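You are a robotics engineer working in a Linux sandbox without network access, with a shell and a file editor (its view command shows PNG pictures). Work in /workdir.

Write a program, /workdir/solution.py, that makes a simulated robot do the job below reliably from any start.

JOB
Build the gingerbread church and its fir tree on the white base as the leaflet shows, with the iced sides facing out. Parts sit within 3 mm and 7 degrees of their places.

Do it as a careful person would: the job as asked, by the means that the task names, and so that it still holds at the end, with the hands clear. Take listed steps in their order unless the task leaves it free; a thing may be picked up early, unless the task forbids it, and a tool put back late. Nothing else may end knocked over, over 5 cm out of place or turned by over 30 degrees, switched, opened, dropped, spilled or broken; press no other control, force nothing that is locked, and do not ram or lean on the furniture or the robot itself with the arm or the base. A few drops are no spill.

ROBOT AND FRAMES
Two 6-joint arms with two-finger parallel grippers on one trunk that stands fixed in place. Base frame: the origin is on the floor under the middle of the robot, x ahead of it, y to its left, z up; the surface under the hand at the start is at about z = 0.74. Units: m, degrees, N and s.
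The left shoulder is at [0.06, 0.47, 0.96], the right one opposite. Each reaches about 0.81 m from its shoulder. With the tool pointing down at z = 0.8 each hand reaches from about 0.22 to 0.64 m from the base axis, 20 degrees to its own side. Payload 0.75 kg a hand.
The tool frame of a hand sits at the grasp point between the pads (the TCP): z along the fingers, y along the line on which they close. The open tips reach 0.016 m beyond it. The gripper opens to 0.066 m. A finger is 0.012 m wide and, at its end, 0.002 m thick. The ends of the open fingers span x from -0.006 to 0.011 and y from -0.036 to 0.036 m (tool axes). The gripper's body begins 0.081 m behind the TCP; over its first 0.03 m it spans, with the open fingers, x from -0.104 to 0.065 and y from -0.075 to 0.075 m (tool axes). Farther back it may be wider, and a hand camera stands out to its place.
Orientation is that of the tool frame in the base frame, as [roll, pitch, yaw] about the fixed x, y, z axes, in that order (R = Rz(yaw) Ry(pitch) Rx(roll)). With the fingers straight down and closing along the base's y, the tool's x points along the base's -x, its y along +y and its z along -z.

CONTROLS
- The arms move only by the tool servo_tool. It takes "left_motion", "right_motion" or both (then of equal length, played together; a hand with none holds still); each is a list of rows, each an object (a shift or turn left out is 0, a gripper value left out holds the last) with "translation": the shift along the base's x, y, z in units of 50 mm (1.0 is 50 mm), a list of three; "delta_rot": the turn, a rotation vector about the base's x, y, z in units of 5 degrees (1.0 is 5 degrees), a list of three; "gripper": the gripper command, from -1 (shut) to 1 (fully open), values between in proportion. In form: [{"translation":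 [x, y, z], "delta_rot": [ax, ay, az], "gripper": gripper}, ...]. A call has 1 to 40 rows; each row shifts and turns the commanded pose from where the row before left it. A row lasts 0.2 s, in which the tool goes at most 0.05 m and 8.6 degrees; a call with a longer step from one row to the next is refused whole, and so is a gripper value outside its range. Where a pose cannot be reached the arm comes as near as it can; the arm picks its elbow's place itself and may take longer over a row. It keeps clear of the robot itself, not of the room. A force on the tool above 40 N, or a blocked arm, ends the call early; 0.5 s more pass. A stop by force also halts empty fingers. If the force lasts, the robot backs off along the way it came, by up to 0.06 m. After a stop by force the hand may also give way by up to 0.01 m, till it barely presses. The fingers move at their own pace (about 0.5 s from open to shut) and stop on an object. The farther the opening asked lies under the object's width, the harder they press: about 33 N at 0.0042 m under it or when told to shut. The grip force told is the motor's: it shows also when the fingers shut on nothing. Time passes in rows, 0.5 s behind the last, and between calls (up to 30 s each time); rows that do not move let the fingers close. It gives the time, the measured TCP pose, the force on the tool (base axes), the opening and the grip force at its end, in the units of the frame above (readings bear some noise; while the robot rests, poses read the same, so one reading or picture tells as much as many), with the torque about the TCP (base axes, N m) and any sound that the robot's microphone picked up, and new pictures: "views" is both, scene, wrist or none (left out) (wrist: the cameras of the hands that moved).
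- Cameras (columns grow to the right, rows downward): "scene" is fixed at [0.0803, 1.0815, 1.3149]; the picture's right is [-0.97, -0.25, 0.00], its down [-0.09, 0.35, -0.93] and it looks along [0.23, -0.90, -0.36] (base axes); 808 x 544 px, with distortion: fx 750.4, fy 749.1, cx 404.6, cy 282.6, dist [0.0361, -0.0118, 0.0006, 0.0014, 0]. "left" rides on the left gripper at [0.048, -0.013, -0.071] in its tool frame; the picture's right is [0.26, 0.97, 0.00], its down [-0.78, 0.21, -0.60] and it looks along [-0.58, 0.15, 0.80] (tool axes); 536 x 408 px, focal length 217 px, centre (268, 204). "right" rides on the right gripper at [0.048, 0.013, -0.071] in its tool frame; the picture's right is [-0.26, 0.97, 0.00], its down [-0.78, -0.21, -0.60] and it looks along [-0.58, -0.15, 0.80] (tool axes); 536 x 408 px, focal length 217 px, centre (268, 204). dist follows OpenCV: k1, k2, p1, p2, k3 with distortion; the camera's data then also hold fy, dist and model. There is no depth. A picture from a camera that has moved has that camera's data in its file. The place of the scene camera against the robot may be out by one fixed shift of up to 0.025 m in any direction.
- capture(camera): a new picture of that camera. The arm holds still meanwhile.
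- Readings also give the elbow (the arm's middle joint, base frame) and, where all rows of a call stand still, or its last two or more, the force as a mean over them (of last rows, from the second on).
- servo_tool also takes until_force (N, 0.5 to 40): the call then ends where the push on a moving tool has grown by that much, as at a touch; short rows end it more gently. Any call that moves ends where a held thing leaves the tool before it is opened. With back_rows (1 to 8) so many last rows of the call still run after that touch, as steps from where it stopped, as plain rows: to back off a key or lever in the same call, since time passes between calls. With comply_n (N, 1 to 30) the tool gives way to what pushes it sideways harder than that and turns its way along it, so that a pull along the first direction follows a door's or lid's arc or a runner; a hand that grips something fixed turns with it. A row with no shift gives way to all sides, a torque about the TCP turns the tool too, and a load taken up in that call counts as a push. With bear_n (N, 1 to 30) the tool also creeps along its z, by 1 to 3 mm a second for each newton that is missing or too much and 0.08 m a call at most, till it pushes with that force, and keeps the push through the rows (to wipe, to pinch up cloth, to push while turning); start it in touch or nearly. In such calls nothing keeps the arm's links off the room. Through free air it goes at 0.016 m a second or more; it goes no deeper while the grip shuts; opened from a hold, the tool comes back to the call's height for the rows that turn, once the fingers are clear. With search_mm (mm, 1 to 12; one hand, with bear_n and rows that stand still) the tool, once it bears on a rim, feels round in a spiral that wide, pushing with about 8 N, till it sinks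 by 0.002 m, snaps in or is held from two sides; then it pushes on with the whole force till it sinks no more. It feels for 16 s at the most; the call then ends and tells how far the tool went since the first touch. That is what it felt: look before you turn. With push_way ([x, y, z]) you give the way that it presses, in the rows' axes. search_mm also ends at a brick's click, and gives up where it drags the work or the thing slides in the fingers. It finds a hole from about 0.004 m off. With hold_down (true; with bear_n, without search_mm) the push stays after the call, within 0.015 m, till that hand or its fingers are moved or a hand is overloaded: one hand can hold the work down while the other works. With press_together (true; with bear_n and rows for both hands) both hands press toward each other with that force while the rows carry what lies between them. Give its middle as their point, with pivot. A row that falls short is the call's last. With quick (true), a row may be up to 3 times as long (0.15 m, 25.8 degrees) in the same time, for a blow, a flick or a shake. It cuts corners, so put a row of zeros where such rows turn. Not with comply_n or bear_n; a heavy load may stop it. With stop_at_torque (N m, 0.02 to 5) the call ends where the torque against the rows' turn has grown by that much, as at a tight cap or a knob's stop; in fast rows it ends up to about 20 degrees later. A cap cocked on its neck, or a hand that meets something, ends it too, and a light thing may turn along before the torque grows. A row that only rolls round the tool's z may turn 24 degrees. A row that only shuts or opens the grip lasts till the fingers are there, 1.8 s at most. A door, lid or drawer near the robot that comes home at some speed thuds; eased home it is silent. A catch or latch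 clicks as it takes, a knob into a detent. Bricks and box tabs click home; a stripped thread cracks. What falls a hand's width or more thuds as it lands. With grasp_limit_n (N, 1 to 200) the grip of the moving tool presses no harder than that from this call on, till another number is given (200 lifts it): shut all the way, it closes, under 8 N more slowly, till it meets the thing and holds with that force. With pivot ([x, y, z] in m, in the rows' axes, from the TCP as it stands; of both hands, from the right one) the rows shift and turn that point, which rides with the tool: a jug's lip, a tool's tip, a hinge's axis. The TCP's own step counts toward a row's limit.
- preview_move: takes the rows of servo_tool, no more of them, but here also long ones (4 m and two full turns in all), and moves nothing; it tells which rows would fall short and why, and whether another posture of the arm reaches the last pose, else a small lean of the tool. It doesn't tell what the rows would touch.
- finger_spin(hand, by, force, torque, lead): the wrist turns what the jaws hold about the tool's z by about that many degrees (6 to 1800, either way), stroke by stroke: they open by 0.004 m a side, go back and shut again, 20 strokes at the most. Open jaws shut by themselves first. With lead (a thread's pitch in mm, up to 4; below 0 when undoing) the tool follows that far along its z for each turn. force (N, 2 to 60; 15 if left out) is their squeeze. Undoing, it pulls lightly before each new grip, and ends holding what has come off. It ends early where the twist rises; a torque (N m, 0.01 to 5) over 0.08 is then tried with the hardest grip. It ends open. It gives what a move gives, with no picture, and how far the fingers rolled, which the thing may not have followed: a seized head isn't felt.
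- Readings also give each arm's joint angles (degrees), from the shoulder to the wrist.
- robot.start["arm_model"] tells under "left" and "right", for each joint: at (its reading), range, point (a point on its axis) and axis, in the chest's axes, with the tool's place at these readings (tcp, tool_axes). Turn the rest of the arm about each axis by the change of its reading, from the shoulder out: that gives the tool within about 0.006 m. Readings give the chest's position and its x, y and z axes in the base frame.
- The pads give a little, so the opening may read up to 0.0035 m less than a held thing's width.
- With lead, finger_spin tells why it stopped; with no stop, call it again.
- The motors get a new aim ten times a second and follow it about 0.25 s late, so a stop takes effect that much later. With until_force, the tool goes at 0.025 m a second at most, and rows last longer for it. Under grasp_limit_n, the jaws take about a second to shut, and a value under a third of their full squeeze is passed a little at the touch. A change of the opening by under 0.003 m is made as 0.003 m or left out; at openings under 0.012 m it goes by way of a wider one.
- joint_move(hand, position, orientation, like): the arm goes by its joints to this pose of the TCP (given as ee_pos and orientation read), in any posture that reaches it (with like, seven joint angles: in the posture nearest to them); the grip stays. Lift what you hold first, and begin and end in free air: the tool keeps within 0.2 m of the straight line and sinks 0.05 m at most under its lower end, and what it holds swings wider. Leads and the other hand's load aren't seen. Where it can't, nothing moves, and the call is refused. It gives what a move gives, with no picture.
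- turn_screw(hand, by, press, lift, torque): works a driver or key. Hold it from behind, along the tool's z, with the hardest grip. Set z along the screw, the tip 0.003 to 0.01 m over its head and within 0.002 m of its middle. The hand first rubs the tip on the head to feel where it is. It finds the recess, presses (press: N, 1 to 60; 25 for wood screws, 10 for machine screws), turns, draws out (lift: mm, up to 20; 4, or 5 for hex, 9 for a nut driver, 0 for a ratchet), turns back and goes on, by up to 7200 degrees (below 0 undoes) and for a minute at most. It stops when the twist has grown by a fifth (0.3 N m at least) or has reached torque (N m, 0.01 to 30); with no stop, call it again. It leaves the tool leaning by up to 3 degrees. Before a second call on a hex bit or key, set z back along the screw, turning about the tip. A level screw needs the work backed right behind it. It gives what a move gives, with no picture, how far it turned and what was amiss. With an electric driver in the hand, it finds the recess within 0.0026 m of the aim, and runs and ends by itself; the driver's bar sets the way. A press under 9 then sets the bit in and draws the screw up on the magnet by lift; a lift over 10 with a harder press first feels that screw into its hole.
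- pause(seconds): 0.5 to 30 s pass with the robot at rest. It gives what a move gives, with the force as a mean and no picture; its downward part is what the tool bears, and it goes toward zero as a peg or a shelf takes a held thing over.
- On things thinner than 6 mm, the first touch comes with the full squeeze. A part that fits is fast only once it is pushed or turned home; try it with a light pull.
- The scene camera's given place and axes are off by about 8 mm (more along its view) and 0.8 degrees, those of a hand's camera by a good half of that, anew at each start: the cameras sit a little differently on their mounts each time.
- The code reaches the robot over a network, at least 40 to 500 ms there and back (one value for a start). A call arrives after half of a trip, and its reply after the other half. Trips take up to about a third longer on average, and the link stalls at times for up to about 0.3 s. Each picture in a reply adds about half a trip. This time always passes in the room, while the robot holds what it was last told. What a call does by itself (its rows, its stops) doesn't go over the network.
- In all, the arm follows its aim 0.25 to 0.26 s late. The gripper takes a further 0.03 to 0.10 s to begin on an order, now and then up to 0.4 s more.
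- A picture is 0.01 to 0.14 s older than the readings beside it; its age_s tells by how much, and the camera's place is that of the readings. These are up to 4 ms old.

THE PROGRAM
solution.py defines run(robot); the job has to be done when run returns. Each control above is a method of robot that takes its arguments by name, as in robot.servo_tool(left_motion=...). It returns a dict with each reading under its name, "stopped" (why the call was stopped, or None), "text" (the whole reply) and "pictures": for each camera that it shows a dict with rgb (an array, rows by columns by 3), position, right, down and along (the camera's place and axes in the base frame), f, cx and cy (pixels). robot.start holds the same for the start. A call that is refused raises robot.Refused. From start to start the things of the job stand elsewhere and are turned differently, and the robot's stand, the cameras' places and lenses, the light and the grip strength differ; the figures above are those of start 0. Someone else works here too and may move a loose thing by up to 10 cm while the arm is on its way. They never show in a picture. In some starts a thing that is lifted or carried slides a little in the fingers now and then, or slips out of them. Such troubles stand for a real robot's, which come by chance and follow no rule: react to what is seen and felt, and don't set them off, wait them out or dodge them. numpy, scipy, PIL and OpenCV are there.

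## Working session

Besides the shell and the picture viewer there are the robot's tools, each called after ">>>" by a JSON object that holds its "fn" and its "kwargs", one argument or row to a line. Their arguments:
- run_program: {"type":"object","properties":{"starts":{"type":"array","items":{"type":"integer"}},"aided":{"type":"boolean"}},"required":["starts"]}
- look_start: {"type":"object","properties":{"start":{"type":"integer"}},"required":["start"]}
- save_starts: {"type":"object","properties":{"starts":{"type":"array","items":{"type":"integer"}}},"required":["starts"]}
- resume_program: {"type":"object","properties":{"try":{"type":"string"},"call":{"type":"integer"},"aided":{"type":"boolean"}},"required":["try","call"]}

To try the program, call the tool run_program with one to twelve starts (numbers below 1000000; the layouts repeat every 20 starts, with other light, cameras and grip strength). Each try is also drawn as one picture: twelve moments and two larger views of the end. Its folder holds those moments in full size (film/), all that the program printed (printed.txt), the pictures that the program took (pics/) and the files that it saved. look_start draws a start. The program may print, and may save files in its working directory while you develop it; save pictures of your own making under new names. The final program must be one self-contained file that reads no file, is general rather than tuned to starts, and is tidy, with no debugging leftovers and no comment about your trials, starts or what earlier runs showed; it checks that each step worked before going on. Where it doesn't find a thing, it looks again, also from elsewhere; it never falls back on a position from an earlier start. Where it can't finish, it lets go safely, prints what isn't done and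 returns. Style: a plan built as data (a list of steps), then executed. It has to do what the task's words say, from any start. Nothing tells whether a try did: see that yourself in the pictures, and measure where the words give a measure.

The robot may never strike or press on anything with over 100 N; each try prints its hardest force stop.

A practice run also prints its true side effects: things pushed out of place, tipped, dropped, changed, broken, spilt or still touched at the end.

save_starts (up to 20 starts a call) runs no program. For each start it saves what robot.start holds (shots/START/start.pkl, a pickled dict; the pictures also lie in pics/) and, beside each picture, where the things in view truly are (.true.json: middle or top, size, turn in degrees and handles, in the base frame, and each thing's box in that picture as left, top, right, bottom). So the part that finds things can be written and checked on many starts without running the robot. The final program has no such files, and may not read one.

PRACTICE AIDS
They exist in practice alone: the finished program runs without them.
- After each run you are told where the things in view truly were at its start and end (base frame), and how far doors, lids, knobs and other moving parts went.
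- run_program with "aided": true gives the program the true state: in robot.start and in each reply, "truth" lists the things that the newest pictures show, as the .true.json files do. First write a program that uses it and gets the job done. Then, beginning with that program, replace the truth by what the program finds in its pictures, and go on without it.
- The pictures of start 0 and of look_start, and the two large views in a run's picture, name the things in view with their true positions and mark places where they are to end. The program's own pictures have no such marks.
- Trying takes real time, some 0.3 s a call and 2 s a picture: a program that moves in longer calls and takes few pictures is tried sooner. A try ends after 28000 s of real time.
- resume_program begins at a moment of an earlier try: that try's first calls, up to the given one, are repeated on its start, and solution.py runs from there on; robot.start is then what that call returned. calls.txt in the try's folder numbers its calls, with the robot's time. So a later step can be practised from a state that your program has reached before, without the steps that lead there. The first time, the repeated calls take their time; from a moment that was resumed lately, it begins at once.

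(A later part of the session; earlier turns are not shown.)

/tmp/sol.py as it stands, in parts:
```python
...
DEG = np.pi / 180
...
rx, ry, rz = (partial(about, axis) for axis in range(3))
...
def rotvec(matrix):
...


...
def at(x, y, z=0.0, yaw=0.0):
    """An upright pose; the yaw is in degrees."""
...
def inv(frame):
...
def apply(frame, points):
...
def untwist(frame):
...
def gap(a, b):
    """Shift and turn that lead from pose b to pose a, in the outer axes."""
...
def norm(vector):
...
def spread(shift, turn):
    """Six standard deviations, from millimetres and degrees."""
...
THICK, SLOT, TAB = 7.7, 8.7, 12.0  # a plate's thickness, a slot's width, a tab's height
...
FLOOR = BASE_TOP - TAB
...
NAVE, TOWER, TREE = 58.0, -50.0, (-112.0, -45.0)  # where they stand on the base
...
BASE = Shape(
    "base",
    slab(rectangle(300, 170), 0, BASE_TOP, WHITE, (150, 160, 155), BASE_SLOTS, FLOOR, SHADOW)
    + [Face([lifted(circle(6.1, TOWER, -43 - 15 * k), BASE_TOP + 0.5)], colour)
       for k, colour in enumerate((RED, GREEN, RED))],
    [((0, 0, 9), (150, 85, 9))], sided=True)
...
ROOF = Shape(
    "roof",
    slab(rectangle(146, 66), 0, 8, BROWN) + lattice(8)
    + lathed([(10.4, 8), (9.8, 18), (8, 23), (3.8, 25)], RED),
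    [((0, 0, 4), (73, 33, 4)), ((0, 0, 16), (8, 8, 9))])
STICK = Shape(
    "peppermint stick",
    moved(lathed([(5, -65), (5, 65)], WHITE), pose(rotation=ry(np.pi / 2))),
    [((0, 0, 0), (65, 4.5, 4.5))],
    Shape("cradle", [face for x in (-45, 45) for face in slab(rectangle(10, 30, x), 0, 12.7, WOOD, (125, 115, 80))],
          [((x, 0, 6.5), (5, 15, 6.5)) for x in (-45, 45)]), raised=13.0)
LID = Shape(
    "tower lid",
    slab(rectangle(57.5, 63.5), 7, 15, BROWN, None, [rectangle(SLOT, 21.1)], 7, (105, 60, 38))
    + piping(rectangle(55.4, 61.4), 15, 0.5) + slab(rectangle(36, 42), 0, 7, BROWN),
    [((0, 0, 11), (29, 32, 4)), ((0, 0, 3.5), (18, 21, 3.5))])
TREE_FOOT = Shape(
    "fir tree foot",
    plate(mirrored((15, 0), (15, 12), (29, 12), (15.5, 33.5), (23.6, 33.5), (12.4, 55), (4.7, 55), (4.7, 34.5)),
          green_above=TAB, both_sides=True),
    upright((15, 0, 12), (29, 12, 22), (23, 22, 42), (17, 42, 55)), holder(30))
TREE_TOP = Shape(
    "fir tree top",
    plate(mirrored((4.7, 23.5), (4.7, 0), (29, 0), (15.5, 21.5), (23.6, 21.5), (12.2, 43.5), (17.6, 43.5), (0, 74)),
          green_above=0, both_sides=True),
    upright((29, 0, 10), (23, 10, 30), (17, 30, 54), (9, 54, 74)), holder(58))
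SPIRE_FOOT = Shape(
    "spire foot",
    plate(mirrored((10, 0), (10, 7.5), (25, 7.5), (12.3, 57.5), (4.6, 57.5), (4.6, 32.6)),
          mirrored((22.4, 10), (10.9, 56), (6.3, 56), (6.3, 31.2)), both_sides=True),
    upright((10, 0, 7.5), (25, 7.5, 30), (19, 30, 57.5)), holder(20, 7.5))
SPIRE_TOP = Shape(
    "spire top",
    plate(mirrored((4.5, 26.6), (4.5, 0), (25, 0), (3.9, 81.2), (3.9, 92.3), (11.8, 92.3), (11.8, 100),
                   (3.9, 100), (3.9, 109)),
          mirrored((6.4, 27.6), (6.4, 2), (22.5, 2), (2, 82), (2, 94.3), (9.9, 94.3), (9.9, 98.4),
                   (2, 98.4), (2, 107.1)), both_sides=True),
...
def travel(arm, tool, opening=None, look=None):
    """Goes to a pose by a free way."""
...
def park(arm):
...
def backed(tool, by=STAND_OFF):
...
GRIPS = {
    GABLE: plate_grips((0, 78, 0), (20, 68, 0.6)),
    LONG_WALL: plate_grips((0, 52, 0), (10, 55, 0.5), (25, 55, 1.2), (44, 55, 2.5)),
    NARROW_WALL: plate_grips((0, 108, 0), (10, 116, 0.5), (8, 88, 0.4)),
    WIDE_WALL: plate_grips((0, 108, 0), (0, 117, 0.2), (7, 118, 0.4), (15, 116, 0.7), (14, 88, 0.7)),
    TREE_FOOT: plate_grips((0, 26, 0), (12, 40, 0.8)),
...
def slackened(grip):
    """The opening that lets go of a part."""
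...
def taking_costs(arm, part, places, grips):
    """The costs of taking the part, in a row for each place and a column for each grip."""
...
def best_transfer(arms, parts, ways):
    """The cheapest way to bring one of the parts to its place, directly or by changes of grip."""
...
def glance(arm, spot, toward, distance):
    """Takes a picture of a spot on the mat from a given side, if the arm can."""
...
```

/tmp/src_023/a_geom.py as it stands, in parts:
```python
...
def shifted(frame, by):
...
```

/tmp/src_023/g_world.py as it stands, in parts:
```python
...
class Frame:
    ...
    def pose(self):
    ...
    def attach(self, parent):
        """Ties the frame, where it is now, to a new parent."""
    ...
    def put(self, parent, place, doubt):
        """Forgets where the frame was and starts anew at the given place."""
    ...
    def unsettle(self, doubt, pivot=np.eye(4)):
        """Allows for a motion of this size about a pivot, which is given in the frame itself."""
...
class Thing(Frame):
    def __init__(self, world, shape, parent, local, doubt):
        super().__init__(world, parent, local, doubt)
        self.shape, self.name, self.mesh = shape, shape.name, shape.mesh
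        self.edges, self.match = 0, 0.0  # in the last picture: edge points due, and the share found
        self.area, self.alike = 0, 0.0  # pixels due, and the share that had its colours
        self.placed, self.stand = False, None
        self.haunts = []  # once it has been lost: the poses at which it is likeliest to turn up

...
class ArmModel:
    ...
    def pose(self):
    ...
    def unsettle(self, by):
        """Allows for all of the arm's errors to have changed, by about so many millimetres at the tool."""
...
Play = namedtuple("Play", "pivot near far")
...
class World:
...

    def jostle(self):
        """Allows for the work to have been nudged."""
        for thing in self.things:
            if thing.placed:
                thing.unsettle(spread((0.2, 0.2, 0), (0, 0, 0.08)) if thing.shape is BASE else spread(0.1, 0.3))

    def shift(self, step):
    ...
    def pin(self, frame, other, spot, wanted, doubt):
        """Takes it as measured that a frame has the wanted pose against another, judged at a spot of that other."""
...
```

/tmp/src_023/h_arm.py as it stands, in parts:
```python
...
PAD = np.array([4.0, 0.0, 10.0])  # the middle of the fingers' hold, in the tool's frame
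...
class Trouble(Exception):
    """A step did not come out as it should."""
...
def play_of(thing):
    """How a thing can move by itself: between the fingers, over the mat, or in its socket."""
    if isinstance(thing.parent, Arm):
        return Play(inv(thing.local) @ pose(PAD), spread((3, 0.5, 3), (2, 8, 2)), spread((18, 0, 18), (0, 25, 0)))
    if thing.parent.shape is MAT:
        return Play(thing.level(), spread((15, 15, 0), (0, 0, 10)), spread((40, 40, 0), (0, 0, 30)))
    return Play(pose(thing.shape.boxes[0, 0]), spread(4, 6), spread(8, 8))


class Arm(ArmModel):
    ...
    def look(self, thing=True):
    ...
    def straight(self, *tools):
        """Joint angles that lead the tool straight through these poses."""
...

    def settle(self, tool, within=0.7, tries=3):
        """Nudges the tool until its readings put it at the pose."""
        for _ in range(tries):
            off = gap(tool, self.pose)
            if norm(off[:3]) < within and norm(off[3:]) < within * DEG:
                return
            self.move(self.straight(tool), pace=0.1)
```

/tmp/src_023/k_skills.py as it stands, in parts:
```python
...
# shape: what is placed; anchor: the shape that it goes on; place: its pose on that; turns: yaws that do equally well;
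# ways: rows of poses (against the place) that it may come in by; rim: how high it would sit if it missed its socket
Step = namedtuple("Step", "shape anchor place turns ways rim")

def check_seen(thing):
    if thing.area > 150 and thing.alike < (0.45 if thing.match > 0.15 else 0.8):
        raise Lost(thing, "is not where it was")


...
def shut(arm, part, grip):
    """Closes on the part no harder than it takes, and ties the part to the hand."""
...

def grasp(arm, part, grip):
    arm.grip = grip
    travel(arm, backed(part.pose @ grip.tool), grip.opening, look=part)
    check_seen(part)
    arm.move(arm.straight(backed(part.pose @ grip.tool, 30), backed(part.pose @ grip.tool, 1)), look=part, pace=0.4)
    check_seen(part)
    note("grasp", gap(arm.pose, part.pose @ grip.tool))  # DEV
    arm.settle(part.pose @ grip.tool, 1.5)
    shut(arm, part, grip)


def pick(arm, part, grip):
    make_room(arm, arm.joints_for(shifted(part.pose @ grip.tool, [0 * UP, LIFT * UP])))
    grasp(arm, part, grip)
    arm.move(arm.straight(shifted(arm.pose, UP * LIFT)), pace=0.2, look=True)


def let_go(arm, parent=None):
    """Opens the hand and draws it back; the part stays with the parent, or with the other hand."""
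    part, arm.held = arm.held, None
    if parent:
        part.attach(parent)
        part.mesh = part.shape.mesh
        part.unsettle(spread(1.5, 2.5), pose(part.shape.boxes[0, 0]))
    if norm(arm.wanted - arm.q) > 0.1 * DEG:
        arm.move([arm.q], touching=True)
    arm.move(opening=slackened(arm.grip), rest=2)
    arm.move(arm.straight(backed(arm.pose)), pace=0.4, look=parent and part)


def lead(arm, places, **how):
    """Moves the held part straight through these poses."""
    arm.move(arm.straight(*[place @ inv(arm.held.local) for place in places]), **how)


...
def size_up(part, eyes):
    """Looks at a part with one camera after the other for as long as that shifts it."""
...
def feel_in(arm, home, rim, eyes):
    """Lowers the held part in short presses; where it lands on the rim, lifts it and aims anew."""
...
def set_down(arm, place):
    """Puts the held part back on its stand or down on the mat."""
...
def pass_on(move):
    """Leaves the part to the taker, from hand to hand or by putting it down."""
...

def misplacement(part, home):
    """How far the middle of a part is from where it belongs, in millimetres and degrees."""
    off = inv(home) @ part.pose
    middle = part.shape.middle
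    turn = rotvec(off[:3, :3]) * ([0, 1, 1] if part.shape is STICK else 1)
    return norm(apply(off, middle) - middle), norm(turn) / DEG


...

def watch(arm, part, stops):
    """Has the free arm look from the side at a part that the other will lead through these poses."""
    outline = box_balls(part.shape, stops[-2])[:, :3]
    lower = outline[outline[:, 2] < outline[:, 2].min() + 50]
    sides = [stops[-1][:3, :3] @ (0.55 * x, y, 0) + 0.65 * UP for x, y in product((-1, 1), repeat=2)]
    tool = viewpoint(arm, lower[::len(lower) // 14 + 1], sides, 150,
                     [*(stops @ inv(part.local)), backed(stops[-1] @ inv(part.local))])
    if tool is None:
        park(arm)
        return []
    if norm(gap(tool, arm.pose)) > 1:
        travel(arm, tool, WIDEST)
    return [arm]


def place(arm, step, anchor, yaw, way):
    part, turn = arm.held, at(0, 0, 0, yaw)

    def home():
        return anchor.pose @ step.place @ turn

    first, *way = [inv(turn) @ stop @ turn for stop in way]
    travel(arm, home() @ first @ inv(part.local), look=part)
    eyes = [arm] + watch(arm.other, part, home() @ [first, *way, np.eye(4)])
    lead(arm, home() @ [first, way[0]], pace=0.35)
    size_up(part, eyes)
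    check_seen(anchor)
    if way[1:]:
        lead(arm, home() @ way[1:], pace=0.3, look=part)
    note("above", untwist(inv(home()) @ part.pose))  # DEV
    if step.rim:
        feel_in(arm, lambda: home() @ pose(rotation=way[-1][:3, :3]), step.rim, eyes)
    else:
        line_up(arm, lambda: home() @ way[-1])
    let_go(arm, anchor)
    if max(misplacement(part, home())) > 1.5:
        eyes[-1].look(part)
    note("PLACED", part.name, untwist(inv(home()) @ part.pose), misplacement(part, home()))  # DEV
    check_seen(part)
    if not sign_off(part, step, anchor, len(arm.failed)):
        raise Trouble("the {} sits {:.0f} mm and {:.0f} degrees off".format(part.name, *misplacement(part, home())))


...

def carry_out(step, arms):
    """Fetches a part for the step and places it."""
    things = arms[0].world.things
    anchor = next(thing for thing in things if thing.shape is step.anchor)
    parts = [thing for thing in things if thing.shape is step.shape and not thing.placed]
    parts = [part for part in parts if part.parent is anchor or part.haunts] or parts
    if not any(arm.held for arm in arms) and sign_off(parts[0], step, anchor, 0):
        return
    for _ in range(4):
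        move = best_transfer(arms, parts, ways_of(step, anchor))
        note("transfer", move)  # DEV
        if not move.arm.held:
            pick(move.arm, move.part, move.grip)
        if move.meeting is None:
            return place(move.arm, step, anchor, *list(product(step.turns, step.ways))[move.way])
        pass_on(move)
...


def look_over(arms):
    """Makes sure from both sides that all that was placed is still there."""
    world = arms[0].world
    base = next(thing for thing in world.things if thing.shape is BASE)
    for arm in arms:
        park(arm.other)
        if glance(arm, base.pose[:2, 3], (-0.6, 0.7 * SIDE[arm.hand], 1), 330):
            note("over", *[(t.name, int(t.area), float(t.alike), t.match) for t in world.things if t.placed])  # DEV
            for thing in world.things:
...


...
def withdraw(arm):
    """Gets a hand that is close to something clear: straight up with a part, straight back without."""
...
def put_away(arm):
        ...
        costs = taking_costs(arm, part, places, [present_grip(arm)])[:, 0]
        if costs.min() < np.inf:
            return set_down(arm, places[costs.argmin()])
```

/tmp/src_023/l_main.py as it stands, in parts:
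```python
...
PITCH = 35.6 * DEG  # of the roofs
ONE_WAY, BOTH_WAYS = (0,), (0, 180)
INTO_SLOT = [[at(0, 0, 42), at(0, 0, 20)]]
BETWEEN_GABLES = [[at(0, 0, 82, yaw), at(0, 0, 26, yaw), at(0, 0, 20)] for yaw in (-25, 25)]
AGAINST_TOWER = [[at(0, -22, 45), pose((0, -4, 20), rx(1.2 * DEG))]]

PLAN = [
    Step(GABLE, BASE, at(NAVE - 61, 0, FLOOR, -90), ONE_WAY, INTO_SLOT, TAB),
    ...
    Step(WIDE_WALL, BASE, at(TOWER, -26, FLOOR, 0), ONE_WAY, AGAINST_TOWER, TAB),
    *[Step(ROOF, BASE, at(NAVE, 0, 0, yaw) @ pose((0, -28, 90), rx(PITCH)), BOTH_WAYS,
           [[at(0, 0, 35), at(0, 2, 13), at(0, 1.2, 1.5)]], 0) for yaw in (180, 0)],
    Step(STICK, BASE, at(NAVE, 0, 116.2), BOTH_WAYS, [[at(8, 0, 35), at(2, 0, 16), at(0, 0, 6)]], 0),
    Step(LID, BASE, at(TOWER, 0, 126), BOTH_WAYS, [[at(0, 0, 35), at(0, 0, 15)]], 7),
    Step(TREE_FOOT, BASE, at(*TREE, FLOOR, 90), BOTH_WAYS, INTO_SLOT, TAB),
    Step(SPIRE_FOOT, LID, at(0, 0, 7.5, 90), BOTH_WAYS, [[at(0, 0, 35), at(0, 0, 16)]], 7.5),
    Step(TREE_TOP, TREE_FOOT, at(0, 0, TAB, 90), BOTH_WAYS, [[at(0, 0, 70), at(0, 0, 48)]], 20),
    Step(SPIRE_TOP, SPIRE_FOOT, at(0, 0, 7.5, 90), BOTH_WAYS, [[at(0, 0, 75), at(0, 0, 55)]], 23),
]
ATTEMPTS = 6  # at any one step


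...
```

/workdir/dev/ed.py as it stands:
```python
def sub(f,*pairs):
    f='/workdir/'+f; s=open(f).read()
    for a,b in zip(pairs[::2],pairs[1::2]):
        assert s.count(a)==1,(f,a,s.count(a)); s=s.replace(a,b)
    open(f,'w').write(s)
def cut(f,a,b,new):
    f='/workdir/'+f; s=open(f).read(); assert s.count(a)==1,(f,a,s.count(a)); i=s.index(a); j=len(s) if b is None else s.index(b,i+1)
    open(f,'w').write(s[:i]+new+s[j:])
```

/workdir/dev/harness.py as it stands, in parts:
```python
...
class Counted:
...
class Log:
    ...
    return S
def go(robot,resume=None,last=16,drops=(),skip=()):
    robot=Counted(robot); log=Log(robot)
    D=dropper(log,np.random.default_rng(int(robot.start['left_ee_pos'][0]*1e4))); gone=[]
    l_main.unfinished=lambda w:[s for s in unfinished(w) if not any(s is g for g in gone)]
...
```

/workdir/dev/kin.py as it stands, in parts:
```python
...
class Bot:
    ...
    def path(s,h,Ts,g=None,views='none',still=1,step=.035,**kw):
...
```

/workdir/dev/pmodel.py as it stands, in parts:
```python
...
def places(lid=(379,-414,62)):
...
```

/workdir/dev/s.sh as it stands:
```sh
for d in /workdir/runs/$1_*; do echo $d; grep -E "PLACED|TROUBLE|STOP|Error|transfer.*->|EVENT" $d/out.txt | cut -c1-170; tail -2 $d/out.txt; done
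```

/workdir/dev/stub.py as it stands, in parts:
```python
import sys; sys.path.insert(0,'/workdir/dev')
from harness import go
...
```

```bash
cd /workdir/dev && cat > /tmp/e1.py <<'EOF'
import sys; sys.path.insert(0,'/workdir/dev')
from ed import *
sub('src/g_world.py',
'''        self.placed, self.stand = False, None
''','''        self.placed, self.due = False, np.eye(4)  # the step that placed it, and its proper pose on the base
        self.stand, self.snug = None, True  # snug: its place leaves it next to no play
''',
'''    def jostle(self):
        """Allows for the work to have been nudged."""
        for thing in self.things:
            if thing.placed:
                thing.unsettle(spread((0.2, 0.2, 0), (0, 0, 0.08)) if thing.shape is BASE else spread(0.1, 0.3))
''','''    def the(self, shape):
        return next(thing for thing in self.things if thing.shape is shape)

    def jostle(self):
        """Allows for the work to have been nudged."""
        for thing in self.things:
            if thing.shape is BASE:
                thing.unsettle(spread((0.2, 0.2, 0), (0, 0, 0.08)))
            elif thing.placed:
                thing.unsettle(spread(0.1 if thing.snug else (0.6, 0.6, 0.2), 0.3))
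''')
sub('src/h_arm.py',
'''        return Play(inv(thing.local) @ pose(PAD), spread((3, 0.5, 3), (2, 8, 2)), spread((18, 0, 18), (0, 25, 0)))
''','''        near, far = ((3, 0.5, 1), (18, 0, 3)) if thing.shape is STICK else ((3, 0.5, 3), (18, 0, 18))
        return Play(inv(thing.local) @ pose(PAD), spread(near, (2, 8, 2)), spread(far, (0, 25, 0)))
''')
f='src/k_skills.py'
cut(f,'# ways: rows of poses','def check_seen','''# ways: rows of poses (against the place) that it may come in by; rim: how high it would sit if it missed its socket;
# release: where its place leaves it play, the pose (against the place) at which it is lined up and let go
Step = namedtuple("Step", "shape anchor place turns ways rim release", defaults=[None])


''')
cut(f,'def grasp(','def pick(','''def grasp(arm, part, grip):
    arm.grip, planned = grip, part.local @ grip.tool

    def check_there():
        check_seen(part)
        if norm(gap(part.local @ grip.tool, planned)[:3]) > 10:
            raise Trouble(f"the {part.name} has moved")

    travel(arm, backed(part.pose @ grip.tool), grip.opening, look=part)
    check_there()
    arm.move(arm.straight(backed(part.pose @ grip.tool, 30), backed(part.pose @ grip.tool, 1)), look=part, pace=0.4)
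    check_there()
    note("grasp", gap(arm.pose, part.pose @ grip.tool))  # DEV
    arm.settle(part.pose @ grip.tool)
    shut(arm, part, grip)


''')
cut(f,'def let_go(','def lead(','''def let_go(arm, parent=None, groove=None):
    """Opens the hand and draws it back; the part stays with the parent, or with the other hand.

    groove: a pose on the parent into which the part drops, except along its length.
    """
    part, arm.held = arm.held, None
    if parent:
        part.attach(parent)
        part.mesh = part.shape.mesh
        part.unsettle(spread(1.5, 2.5), pose(part.shape.boxes[0, 0]))
        arm.world.jostle()
    if groove is not None:
        part.put(parent, parent.pose @ groove @ at((inv(groove) @ part.local)[0, 3], 0), spread((3, 0.7, 0.6), 0.8))
    arm.move([arm.q], slackened(arm.grip), rest=1, touching=True)
    arm.move(arm.straight(backed(arm.pose)), pace=0.4, look=parent and part)


''')
cut(f,'def misplacement(','def watch(','''def offset(part, home):
    """The way from where the middle of a part belongs to where it is."""
    return apply(part.pose, part.shape.middle) - apply(home, part.shape.middle)


def misplacement(part, home):
    """How far a part is from where it belongs, in millimetres and degrees."""
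    turn = rotvec(home[:3, :3].T @ part.pose[:3, :3]) * ([0, 1, 1] if part.shape is STICK else 1)
    return norm(offset(part, home)), norm(turn) / DEG


def line_up(arm, target):
    """Brings the held part to rest exactly where it is to be let go."""
    for attempt in range(10):
        lead(arm, [target()], pace=0.1, look=attempt % 4 == 0)
        off = offset(arm.held, target())
        note("line", untwist(inv(target()) @ arm.held.pose), arm.force)  # DEV
        if max(norm(off[:2]), abs(off[2]) / 2, misplacement(arm.held, target())[1] / 2) < 0.5 + 0.07 * attempt:
            return


''')
sub(f,'    if tool is None:\n        park(arm)','    if tool is None or part.shape is STICK:  # from the side it is white on the white leaflet\n        park(arm)')
cut(f,'def place(','def look_over(','''def nearest_turn(part, step, anchor):
    turns = [at(0, 0, 0, yaw) for yaw in step.turns]
    return max(turns, key=lambda turn: (anchor.pose @ step.place @ turn)[:3, 0] @ part.pose[:3, 0])


def sign_off(part, step, anchor, failures):
    """Counts the step as done if the part sits in its place."""
    local = step.place @ nearest_turn(part, step, anchor)
    shift, angle = misplacement(part, anchor.pose @ local)
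    if shift < 3.5 + 0.2 * failures and angle < 6:
        part.attach(anchor)
        part.placed, part.due, part.snug = step, anchor.due @ local, step.release is None
        play = 0.5 if part.snug else 2.0
        part.world.pin(part, anchor, step.place, local, spread((play, play, 0.3), (0.7, 0.3, 1)))
    return part.placed


def leave(arm, step, anchor, witness):
    """Lets go of a part in its place and makes sure that it has stayed there."""
    part, turn = arm.held, nearest_turn(arm.held, step, anchor)
    local = step.place @ turn
    if step.release is not None:
        line_up(arm, lambda: arm.world.the(BASE).pose @ anchor.due @ step.place @ step.release @ turn)
    let_go(arm, anchor, None if step.rim else local)
    if witness is not arm and max(misplacement(part, anchor.pose @ local)) > 1.2:
        witness.look(part)
    note("PLACED", part.name, untwist(inv(anchor.pose @ local) @ part.pose), offset(part, arm.world.the(BASE).pose @ anchor.due @ local))  # DEV
    check_seen(part)
    if not sign_off(part, step, anchor, len(arm.failed)):
        shift, angle = misplacement(part, anchor.pose @ local)
        raise Trouble(f"the {part.name} sits {shift:.0f} mm and {angle:.0f} degrees off")


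def place(arm, step, anchor, yaw, way):
    part, turn = arm.held, at(0, 0, 0, yaw)

    def home():
        return anchor.pose @ step.place @ turn

    first, *way = [inv(turn) @ stop @ turn for stop in way]
    travel(arm, home() @ first @ inv(part.local), look=part)
    eyes = [arm] + watch(arm.other, part, home() @ [first, *way, np.eye(4)])
    lead(arm, home() @ [first, way[0]], pace=0.35)
    size_up(part, eyes)
    check_seen(anchor)
    if way[1:]:
        lead(arm, home() @ way[1:], pace=0.3, look=part)
    note("above", untwist(inv(home()) @ part.pose))  # DEV
    if step.rim:
        feel_in(arm, lambda: home() @ pose(rotation=way[-1][:3, :3]), step.rim, eyes)
    leave(arm, step, anchor, eyes[-1])


def ways_of(step, anchor):
    last = np.eye(4) if step.rim else step.release
    return np.array([anchor.pose @ step.place @ np.array([*way, last]) @ at(0, 0, 0, yaw)
                     for yaw, way in product(step.turns, step.ways)])


def carry_out(step, arms):
    """Fetches a part for the step and places it."""
    anchor = arms[0].world.the(step.anchor)
    parts = [thing for thing in anchor.world.things if thing.shape is step.shape and not thing.placed]
    parts = [part for part in parts if part.parent is anchor or part.haunts] or parts
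    if not any(arm.held for arm in arms) and sign_off(parts[0], step, anchor, 0):
        return
    for _ in range(4):
        move = best_transfer(arms, parts, ways_of(step, anchor))
        note("transfer", move)  # DEV
        if not move.arm.held:
            pick(move.arm, move.part, move.grip)
        if move.meeting is None:
            return place(move.arm, step, anchor, *list(product(step.turns, step.ways))[move.way])
        pass_on(move)
    raise Trouble(f"no grip suits the {step.shape.name}")


def true_up(arms):
    """Slides back each placed part that a close look shows to have strayed within its play, the lowest first."""
    world = arms[0].world

    def strayed(part, tolerance):
        return part.placed and not part.snug and norm(offset(part, world.the(BASE).pose @ part.due)[:2]) > tolerance

    for tolerance, part in product((1.9, 2.2, 2.5), sorted(world.things, key=lambda thing: thing.pose[2, 3])):
        if not strayed(part, tolerance):
            continue
        note("EVENT strayed", part.name, offset(part, world.the(BASE).pose @ part.due))  # DEV
        step, anchor, grips = part.placed, part.parent, GRIPS[part.shape]
        costs = np.vstack([taking_costs(arm, part, [part.pose], grips) for arm in arms]) + [grip.cost for grip in grips]
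        if costs.min() < np.inf:
            arm, grip = list(product(arms, grips))[costs.argmin()]
            park(arm.other)
            world.jostle()
            travel(arm, backed(part.pose @ grip.tool), grip.opening, look=part)
            if strayed(part, tolerance):
                part.placed = False
                grasp(arm, part, grip)
                leave(arm, step, anchor, arm)


''')
sub(f,'''    world = arms[0].world
    base = next(thing for thing in world.things if thing.shape is BASE)
    for arm in arms:
        park(arm.other)
        if glance(arm, base.pose[:2, 3],''','''    world = arms[0].world
    for arm in arms:
        park(arm.other)
        if glance(arm, world.the(BASE).pose[:2, 3],''',
'''        if costs.min() < np.inf:
            return set_down(arm, places[costs.argmin()])''','''        if costs.min() < np.inf:
            with suppress(Trouble):
                set_down(arm, places[costs.argmin()])
            if not arm.held:
                return
            withdraw(arm)''')
cut('src/h_arm.py','    def settle(',None,'''    def settle(self, tool):
        """Nudges the tool until its readings put it at the pose."""
        for _ in range(3):
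            off = gap(tool, self.pose)
            if norm(off[:3]) < 1.5 and norm(off[3:]) < 1.5 * DEG:
                return
            self.move(self.straight(tool), pace=0.1)
''')
cut('src/l_main.py','    *[Step(ROOF',']\nATTEMPTS','''    *[Step(ROOF, BASE, at(NAVE, 0, 0, yaw) @ pose((0, -28, 90), rx(PITCH)), BOTH_WAYS,
           [[at(0, 0, 35), at(0, 2, 13)]], 0, at(0, 1.2, 1.5)) for yaw in (180, 0)],
    Step(STICK, BASE, at(NAVE, 0, 116.8), BOTH_WAYS, [[at(8, 0, 35), at(2, 0, 16)]], 0, at(0, 0, 5.5)),
    Step(LID, BASE, at(TOWER, 0, 126), BOTH_WAYS, [[at(0, 0, 35), at(0, 0, 15)]], 7, JUST_ABOVE),
    Step(TREE_FOOT, BASE, at(*TREE, FLOOR, 90), BOTH_WAYS, INTO_SLOT, TAB),
    Step(SPIRE_FOOT, LID, at(0, 0, 7.5, 90), BOTH_WAYS, [[at(0, 0, 35), at(0, 0, 16)]], 7.5, JUST_ABOVE),
    Step(TREE_TOP, TREE_FOOT, at(0, 0, TAB, 90), BOTH_WAYS, [[at(0, 0, 70), at(0, 0, 48)]], 20),
    Step(SPIRE_TOP, SPIRE_FOOT, at(0, 0, 7.5, 90), BOTH_WAYS, [[at(0, 0, 75), at(0, 0, 55)]], 23, JUST_ABOVE),
''')
sub('src/l_main.py','rx(1.2 * DEG))]]\n','rx(1.2 * DEG))]]\nJUST_ABOVE = at(0, 0, 1.3)\n',
'''                carry_out(step, arms)
''','''                carry_out(step, arms)
            true_up(arms)
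''')
EOF
python /tmp/e1.py && python -c "import harness" && python build.py /tmp/sol.py && cat build.py && grep -n "settle(" ../src/*.py | grep -v unsettle
```

```text
2277 lines; long: [] []
import glob,sys,re
DOC='''"""Builds the gingerbread church and its fir tree with two soft arms.

The hand cameras are fitted to a drawn model of the kit; one Kalman filter turns those fits into the poses of
all parts and into corrections of both arms. PLAN, at the end, lists the steps; each is planned, carried out
and checked by sight, and tried again after a mishap.
"""
'''
out=DOC
for f in sorted(glob.glob('/workdir/src/*.py')):
    s=''.join(l for l in open(f) if not l.rstrip().endswith('# DEV')).strip('\n')
    out+=('\n' if out==DOC else '\n\n')+s+'\n'
open(sys.argv[1] if len(sys.argv)>1 else '/workdir/solution.py','w').write(out)
compile(out,'x','exec')
print(len(out.splitlines()),'lines; long:',[(i+1,len(l)) for i,l in enumerate(out.splitlines()) if len(l)>120], re.findall(r'note\(|HOOK|\.said|DEV',out))
../src/h_arm.py:143:    def settle(self, tool):
../src/k_skills.py:56:    arm.settle(part.pose @ grip.tool)
```

```bash
cd /workdir/dev && cat > /tmp/e2.py <<'EOF'
import sys; sys.path.insert(0,'/workdir/dev')
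from ed import *
sub('dev/harness.py','def go(robot,resume=None,last=16,drops=(),skip=()):\n    robot=Counted(robot); log=Log(robot)\n',
'''def skewer(log,R):
    import k_skills
    line=k_skills.line_up; done=[]
    def patched(arm,target):
        p=arm.held
        if p.shape in done: return line(arm,target)
        done.append(p.shape); a=R.uniform(0,6.28) if p.shape not in (ROOF,STICK) else R.choice([1,-1])*np.pi/2
        d=np.array([np.cos(a),np.sin(a),0])*(3.5 if p.shape in (ROOF,STICK) else 2.8); log.p('EVENT skew',p.name,d)
        return line(arm,lambda:shifted(target(),d))
    k_skills.line_up=patched
def go(robot,resume=None,last=16,drops=(),skip=(),skew=False):
    robot=Counted(robot); log=Log(robot)
    if skew: skewer(log,np.random.default_rng(int(robot.start['left_ee_pos'][0]*1e4)))
''')
EOF
python /tmp/e2.py; cat > /workdir/solution.py <<'EOF'
import sys,os; sys.path.insert(0,'/workdir/dev')
from harness import go
def run(robot): go(robot,skew=os.getcwd().endswith('46'))
EOF
```

```text
(no output)
```

>>> {"fn": "run_program", "kwargs": {
  "starts": [52,46],
  "aided": true
}}

```text
start 52: the program ran to its end; ended at 1379 s after 522 calls; force stops 0; side effects: none; picture: runs/024_start52/film.png
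truly, at the start (base frame, m): gingerbread gable wall middle [0.53, -0.12, 0.802], turned -90.0 degrees; gingerbread gable wall middle [0.53, -0.265, 0.802], turned -90.0 degrees; gingerbread long wall middle [0.44, -0.135, 0.785], turned -90.0 degrees; gingerbread long wall middle [0.44, -0.275, 0.785], turned -90.0 degrees; gingerbread narrow tower wall middle [0.53, 0.49, 0.813], turned -90.0 degrees; gingerbread narrow tower wall middle [0.53, 0.405, 0.813], turned -90.0 degrees; gingerbread wide tower wall middle [0.53, 0.315, 0.813], turned -90.0 degrees; gingerbread wide tower wall middle [0.425, 0.475, 0.813], turned -90.0 degrees; gingerbread spire foot middle [0.425, 0.32, 0.779], turned -90.0 degrees; gingerbread spire top middle [0.425, 0.395, 0.804], turned -90.0 degrees; gingerbread fir tree foot middle [0.315, 0.36, 0.777], turned -90.0 degrees; gingerbread fir tree top middle [0.315, 0.46, 0.787], turned -90.0 degrees; gingerbread roof middle [0.3, 0.0, 0.762], turned -90.0 degrees; gingerbread roof middle [0.3, 0.19, 0.762], turned -90.0 degrees; peppermint stick middle [0.295, -0.23, 0.763], turned -90.0 degrees; gingerbread tower lid middle [0.363, -0.338, 0.757], turned 70.0 degrees
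truly, at the end (base frame, m): gingerbread gable wall middle [0.462, -0.021, 0.808], turned 0.0 degrees; gingerbread gable wall middle [0.461, 0.101, 0.808], turned -180.0 degrees; gingerbread long wall middle [0.421, 0.039, 0.791], turned -90.0 degrees; gingerbread narrow tower wall middle [0.461, 0.125, 0.819], turned 1.0 degrees; gingerbread narrow tower wall middle [0.461, 0.171, 0.819], turned -179.0 degrees; gingerbread wide tower wall middle [0.435, 0.148, 0.819], turned -90.0 degrees; gingerbread wide tower wall middle [0.487, 0.148, 0.819], turned 91.0 degrees; gingerbread spire foot middle [0.461, 0.148, 0.912], turned -180.0 degrees; gingerbread spire top middle [0.46, 0.148, 0.945], turned 90.0 degrees; gingerbread fir tree foot middle [0.415, 0.209, 0.783], turned -180.0 degrees; gingerbread fir tree top middle [0.415, 0.209, 0.805], turned -90.0 degrees; gingerbread roof middle [0.427, 0.039, 0.85], turned -90.0 degrees; gingerbread roof middle [0.497, 0.04, 0.85], turned 90.0 degrees; peppermint stick middle [0.462, 0.039, 0.867], turned 90.0 degrees; gingerbread tower lid middle [0.461, 0.147, 0.883], turned -90.0 degrees

start 46: the program ran to its end; ended at 2051 s after 559 calls; force stops 0; side effects: none; picture: runs/024_start46/film.png
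truly, at the start (base frame, m): gingerbread gable wall middle [0.53, -0.17, 0.802], turned -90.0 degrees; gingerbread gable wall middle [0.53, -0.315, 0.802], turned -90.0 degrees; gingerbread long wall middle [0.44, -0.185, 0.785], turned -90.0 degrees; gingerbread long wall middle [0.44, -0.325, 0.785], turned -90.0 degrees; gingerbread narrow tower wall middle [0.53, 0.44, 0.813], turned -90.0 degrees; gingerbread narrow tower wall middle [0.53, 0.355, 0.813], turned -90.0 degrees; gingerbread wide tower wall middle [0.53, 0.265, 0.813], turned -90.0 degrees; gingerbread wide tower wall middle [0.425, 0.425, 0.813], turned -90.0 degrees; gingerbread spire foot middle [0.425, 0.27, 0.779], turned -90.0 degrees; gingerbread spire top middle [0.425, 0.345, 0.804], turned -90.0 degrees; gingerbread fir tree foot middle [0.315, 0.31, 0.777], turned -90.0 degrees; gingerbread fir tree top middle [0.315, 0.41, 0.787], turned -90.0 degrees; gingerbread roof middle [0.3, -0.05, 0.762], turned -90.0 degrees; gingerbread roof middle [0.3, 0.14, 0.762], turned -90.0 degrees; peppermint stick middle [0.295, -0.28, 0.763], turned -90.0 degrees; gingerbread tower lid middle [0.355, -0.294, 0.757], turned -151.0 degrees
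truly, at the end (base frame, m): gingerbread gable wall middle [0.46, -0.069, 0.808], turned 0.0 degrees; gingerbread gable wall middle [0.46, 0.053, 0.808], turned 180.0 degrees; gingerbread long wall middle [0.42, -0.008, 0.791], turned -90.0 degrees; gingerbread narrow tower wall middle [0.461, 0.077, 0.819], turned 0.0 degrees; gingerbread narrow tower wall middle [0.461, 0.124, 0.82], turned 180.0 degrees; gingerbread wide tower wall middle [0.431, 0.1, 0.82], turned -90.0 degrees; gingerbread wide tower wall middle [0.486, 0.1, 0.819], turned 89.0 degrees; gingerbread spire top middle [0.459, 0.058, 0.902], turned -90.0 degrees; gingerbread fir tree foot middle [0.416, 0.162, 0.783], turned 180.0 degrees; gingerbread fir tree top middle [0.416, 0.161, 0.805], turned 91.0 degrees; gingerbread roof middle [0.495, -0.008, 0.85], turned -90.0 degrees; gingerbread roof middle [0.425, -0.008, 0.85], turned 90.0 degrees; peppermint stick middle [0.46, -0.008, 0.867], turned 90.0 degrees; gingerbread tower lid middle [0.454, 0.101, 0.884], turned 92.0 degrees
Stopped: the spire top is nowhere to be seen. Not in place: spire top
```

```bash
cd /workdir && bash dev/s.sh 024 | cut -c1-150; cd dev; python fin.py 024_start52 024_start46
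```

```text
/workdir/runs/024_start46
39 PLACED gable wall [-0.83 -0.22 -0.48 | 0.18 0.43 -0.04] [ 0.4  0.4 -0.5]
58 PLACED gable wall [0.63 0.31 -0.18 | 0.12 0.14 0.12] [ 0.8  0.2 -0.2]
80 PLACED long wall [2.18 1.30 -0.83 | 2.25 -2.49 3.17] [ 0.1  0.7 -0.9]
101 PLACED long wall [0.59 0.33 0.41 | 0.22 -0.69 -0.03] [ 0.2 -0.2  0.4]
118 PLACED narrow tower wall [0.40 0.75 0.26 | 0.30 -0.09 0.01] [0.3 0.4 0.3]
138 PLACED narrow tower wall [-0.71 0.02 0.34 | 0.03 0.06 0.52] [0.6 0.  0.3]
159 PLACED wide tower wall [-0.01 0.45 -0.09 | 0.29 0.38 -0.33] [-0.1  0.4 -0.1]
177 PLACED wide tower wall [0.78 0.89 -0.33 | 0.41 -0.25 0.06] [ 0.4 -0.5 -0.3]
177 transfer 5.1 roof right [ 0.  0. 18.] t0 -> right [ 0.  0. 18.] t50 at [280. -98. 749.]
204 EVENT skew roof [0.  3.5 0. ]
209 PLACED roof [-4.08 -0.06 0.32 | 0.54 0.02 0.03] [0.  4.1 0.4]
209 TROUBLE the roof sits 4 mm and 1 degrees off
224 PLACED roof [-0.83 -0.04 -0.01 | 0.53 0.04 0.07] [-0.1  0.8  0.1]
242 PLACED roof [-0.93 -0.66 -0.16 | 0.10 -0.10 0.02] [ 0.6 -1.   0.3]
251 EVENT skew peppermint stick [ 0.  -3.5  0. ]
256 PLACED peppermint stick [2.88 0.09 -0.08 | 0.03 -0.04 0.03] [ 0.1 -2.9 -0.1]
256 EVENT strayed peppermint stick [ 0.1 -2.8 -0. ]
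266 PLACED peppermint stick [-0.85 0.18 -0.11 | 0.02 -0.32 0.10] [ 0.2  0.8 -0.1]
266 transfer 6.3 tower lid right [ 0.  0. 12.] t0 -> left [ 0.  0. 12.] t10 at [295. -18. 749.]
297 EVENT skew tower lid [-2.  2.  0.]
304 PLACED tower lid [-1.77 -1.99 0.75 | 0.22 0.05 -0.20] [-2.   1.8  0.8]
304 EVENT strayed roof [-0.5  2.4  0.7]
318 PLACED roof [-0.42 -0.17 0.07 | 0.88 0.06 -0.01] [-0.2  0.4  0.3]
318 EVENT strayed tower lid [-2.   1.8  0.2]
335 PLACED tower lid [0.39 -0.18 2.57 | -0.20 0.02 -0.23] [-0.2 -0.4  2.6]
354 PLACED fir tree foot [-1.06 0.21 -0.07 | 0.12 0.58 -0.57] [ 0.8 -0.2 -0.1]
375 EVENT skew spire foot [-2.1 -1.9  0. ]
381 PLACED spire foot [0.33 0.27 -0.52 | 0.66 0.13 0.47] [-0.1 -1.2 -0.5]
400 PLACED fir tree top [0.11 -0.02 0.28 | 0.03 -0.90 0.27] [ 0.2 -0.5  0.1]
400 EVENT strayed spire foot [ 0.6 -1.8  0.1]
421 EVENT skew spire top [-2.2  1.7  0. ]
427 PLACED spire top [3.87 1.54 0.84 | 0.48 -0.24 0.42] [-2.   1.6  0.5]
427 TROUBLE the spire top sits 4 mm and 1 degrees off
455 PLACED spire top [2.62 0.10 1.69 | 0.35 -0.28 0.10] [-0.7  0.3  1.4]
455 TROUBLE the spire top is not where it was
470 TROUBLE the spire top is not where it was
508 TROUBLE the spire top is nowhere to be seen
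533 TROUBLE the spire top is nowhere to be seen
558 TROUBLE the spire top is nowhere to be seen
558 seen spire top [227.3 275.1 749.4] [-0.  0.  1.] -805 0.00 -794 0.00
558 TROUBLE the spire top is nowhere to be seen
/workdir/runs/024_start52
11 transfer 4.8 gable wall right [20.  0. 68.] t60 -> left [-20.   0.  68.] t0 at [281.  22. 949.]
41 PLACED gable wall [0.62 0.66 0.31 | 0.22 -0.64 -0.01] [-0.  -0.5  0.3]
41 transfer 4.7 gable wall right [20.  0. 68.] t50 -> left [ 0.  0. 78.] t30 at [297. -40. 930.]
71 PLACED gable wall [0.42 -0.24 -0.53 | 0.21 0.03 0.04] [ 0.5 -0.4 -0.5]
71 transfer 6.5 long wall right [44.  0. 55.] t70 -> left [10.  0. 55.] t10 at [201.  49. 936.]
111 PLACED long wall [-0.72 0.79 -0.37 | 1.19 -0.01 -0.10] [-0.1 -0.7 -0.4]
128 PLACED long wall [6.08 5.39 3.68 | 4.73 -0.44 0.06] [ 2.5 -5.8  3.5]
128 TROUBLE the long wall sits 7 mm and 5 degrees off
181 PLACED long wall [0.35 -0.18 0.02 | -0.19 0.35 0.17] [-0.1 -0.6  0. ]
202 PLACED narrow tower wall [-0.51 0.13 0.23 | -0.03 0.05 -0.16] [-0.5  0.2  0.2]
220 PLACED narrow tower wall [-0.18 0.48 0.58 | 0.25 -0.09 -0.03] [ 0.3 -0.2  0.6]
237 PLACED wide tower wall [0.33 -0.32 -0.10 | 0.13 -0.05 -0.09] [ 0.5  0.3 -0.1]
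263 PLACED wide tower wall [-0.29 -0.26 -0.58 | 0.07 -0.14 0.08] [-0.3  0.4 -0.6]
263 transfer 5.0 roof left [ 0.  0. 18.] t10 -> left [ 0.  0. 18.] t40 at [301. 233. 750.]
283 STOP False stopped in row 6 (left hand): the held thing left the tool; the commanded pose is now the measured one time: 727.1
283 TROUBLE the roof slipped out of the fingers
296 STOP True stopped in row 6 (left hand): the held thing left the tool; the commanded pose is now the measured one time: 763.1
296 TROUBLE the roof slipped out of the fingers
323 PLACED roof [-2.17 0.03 -0.11 | -0.85 0.08 0.21] [-0.2 -2.2  0. ]
323 EVENT strayed roof [-0.2 -2.1  0. ]
334 PLACED roof [-0.25 -0.24 -0.23 | -0.88 0.20 0.16] [-0.1 -0.2 -0.2]
359 PLACED roof [-0.48 -0.45 -0.07 | 0.69 -0.11 0.22] [ 0.5 -0.5  0.3]
364 STOP False stopped in row 3 (right hand): the held thing left the tool; the commanded pose is now the measured one time: 948.7
380 PLACED peppermint stick [-1.33 -0.12 -0.25 | -0.02 0.09 0.29] [ 0.1 -1.3 -0.3]
380 transfer 6.2 tower lid right [ 0.  0. 12.] t10 -> left [ 0.  0. 12.] t0 at [301.   5. 750.]
394 TROUBLE the tower lid has moved
395 TROUBLE the tower lid has moved
421 PLACED tower lid [-1.02 0.85 0.58 | -0.39 0.01 0.04] [0.9 1.  0.6]
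421 EVENT strayed peppermint stick [ 1.4 -1.4  0.1]
445 PLACED fir tree foot [-0.39 -0.01 -0.51 | -0.15 0.17 -0.41] [-0.3  0.1 -0.5]
472 PLACED spire foot [0.84 0.02 -0.03 | -0.13 -1.35 -0.44] [0.2 0.2 0.1]
473 STOP True None time: 1236.1
473 TROUBLE the left arm was stopped
492 PLACED fir tree top [0.06 -0.48 0.38 | -0.14 0.81 -0.16] [-0.9 -0.6  0. ]
492 EVENT strayed peppermint stick [ 0.8 -2.   0.1]
517 PLACED spire top [1.04 0.44 0.73 | 0.33 -0.80 0.49] [-0.3  0.4  0.4]
521 #244 r t1375/2766 gable wall 750 0.84 5472 0.90 | 0.82
521 over base 8066 0.97 0.78 roof 6897 0.97 0.91 peppermint stick 1032 0.99 0.25 fir tree top 203 1.00 1.00 fir tree foot 246 0.99 0.90 spire foot 0 0
024_start52
  gable wall         [2. 1. 0.] 24:1,1,0 25:0,1,0 83:1,1,0 85:2,1,0 103:2,2,0 154:2,1,0
  gable wall         [2. 2. 0.] 81:1,1,0 85:2,2,0 154:3,3,0 155:2,2,0 172:3,2,0 200:2,2,0
  long wall          [2. 2. 0.] 57:1,0,0 70:0,0,0 76:1,0,0 83:1,1,0 85:2,1,0 89:2,2,0
  long wall          [3. 2. 0.] 65:0,1,0 66:0,0,0 85:2,1,0 86:3,2,0
  narrow tower wall  [ 2.   1.  -0.5] 96:2,1,0
  narrow tower wall  [ 2.   1.  -0.5] 103:3,1,0 104:2,1,0
  wide tower wall    [ 2.   1.  -0.5] 110:2,2,0 111:2,1,0 197:2,2,0 199:2,1,0 219:2,2,0 220:2,1,0
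  wide tower wall    [ 2.   1.  -0.5] 120:2,0,0 124:2,1,0 220:2,0,0 241:2,1,0
  roof               [ 2.   1.7 -0.2] 154:3,3,1 155:4,2,0 160:2,1,3 161:2,2,0 172:3,2,0 173:2,2,0
  roof               [ 3.   2.3 -0.2] 170:2,1,1 171:3,2,0
  peppermint stick   [3.  2.  0.2] 179:2,1,6 181:3,2,0
  tower lid          [ 3.   1.  -0.8] 220:2,2,0 221:2,1,0 222:2,0,0 240:3,1,-1 241:3,1,0 242:3,1,-1
  fir tree foot      [ 3.   0.  -0.5] 211:3,0,0
  spire foot         [ 2.   1.  -0.2] 219:2,3,0 220:2,2,0 221:3,1,1 222:2,1,0 240:3,1,0 242:2,1,0
  fir tree top       [3. 0. 0.] 230:3,0,0
  spire top          [ 2.   0.  -0.5] 240:3,1,0 241:3,1,2 242:2,0,0
024_start46
  gable wall         [0. 0. 0.] 22:0,1,0 114:0,0,0
  gable wall         [0. 0. 0.] 29:0,1,0 114:0,0,0
  long wall          [0. 0. 0.] 37:0,0,0
  long wall          [0. 1. 0.] 46:0,1,0 47:0,0,0 147:0,1,0
  narrow tower wall  [ 0.   1.  -0.5] 53:0,0,0 134:0,1,0 139:0,0,0 160:0,1,0 176:1,1,0 177:0,1,0
  narrow tower wall  [-1.   1.   0.5] 140:1,1,0 141:0,1,0 178:-1,1,0 184:0,1,0 186:-4,1,0 187:-1,1,0
  wide tower wall    [ 0.   0.  -0.5] 140:0,1,0 141:0,0,0 158:0,1,0 160:0,0,0 186:-2,0,2 187:0,0,0
  wide tower wall    [ 0.  -3.   0.5] 74:1,0,0 139:0,0,0 184:0,-3,0 186:-2,-3,2 187:0,-3,0
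  roof               [ 0.  -0.3 -0.2] 88:-4,1,0 95:-1,1,1 96:-1,1,0 114:-3,0,0 134:-1,1,2 135:0,0,0
  roof               [ 0.   0.3 -0.2] 102:1,0,3 103:1,1,0 114:-1,0,0 115:0,0,0 118:-1,0,0 134:0,0,0
  peppermint stick   [0.  0.  0.2] 109:2,0,6 110:3,1,0 115:-1,0,0 134:0,0,0 135:-1,0,0 139:0,0,0
  tower lid          [-1.  -6.   0.2] 173:1,1,-1 176:3,1,-1 177:1,-1,0 178:-1,-1,0 184:-1,-7,0 187:-1,-6,0
  fir tree foot      [ 0.   1.  -0.5] 147:1,1,0 148:0,1,0 168:1,1,0 169:0,1,0
  spire foot         [ 0.  -7.  -0.2] 158:1,1,0 161:2,1,0 176:3,1,0 177:1,-1,0 178:-1,-1,0 184:0,-7,0
  fir tree top       [1. 1. 0.] 168:1,1,0
  spire top          [-2.   0.   7.5] 176:2,1,0 177:0,-2,0 178:-1,-1,0 186:2,0,8 188:-2,0,8
```

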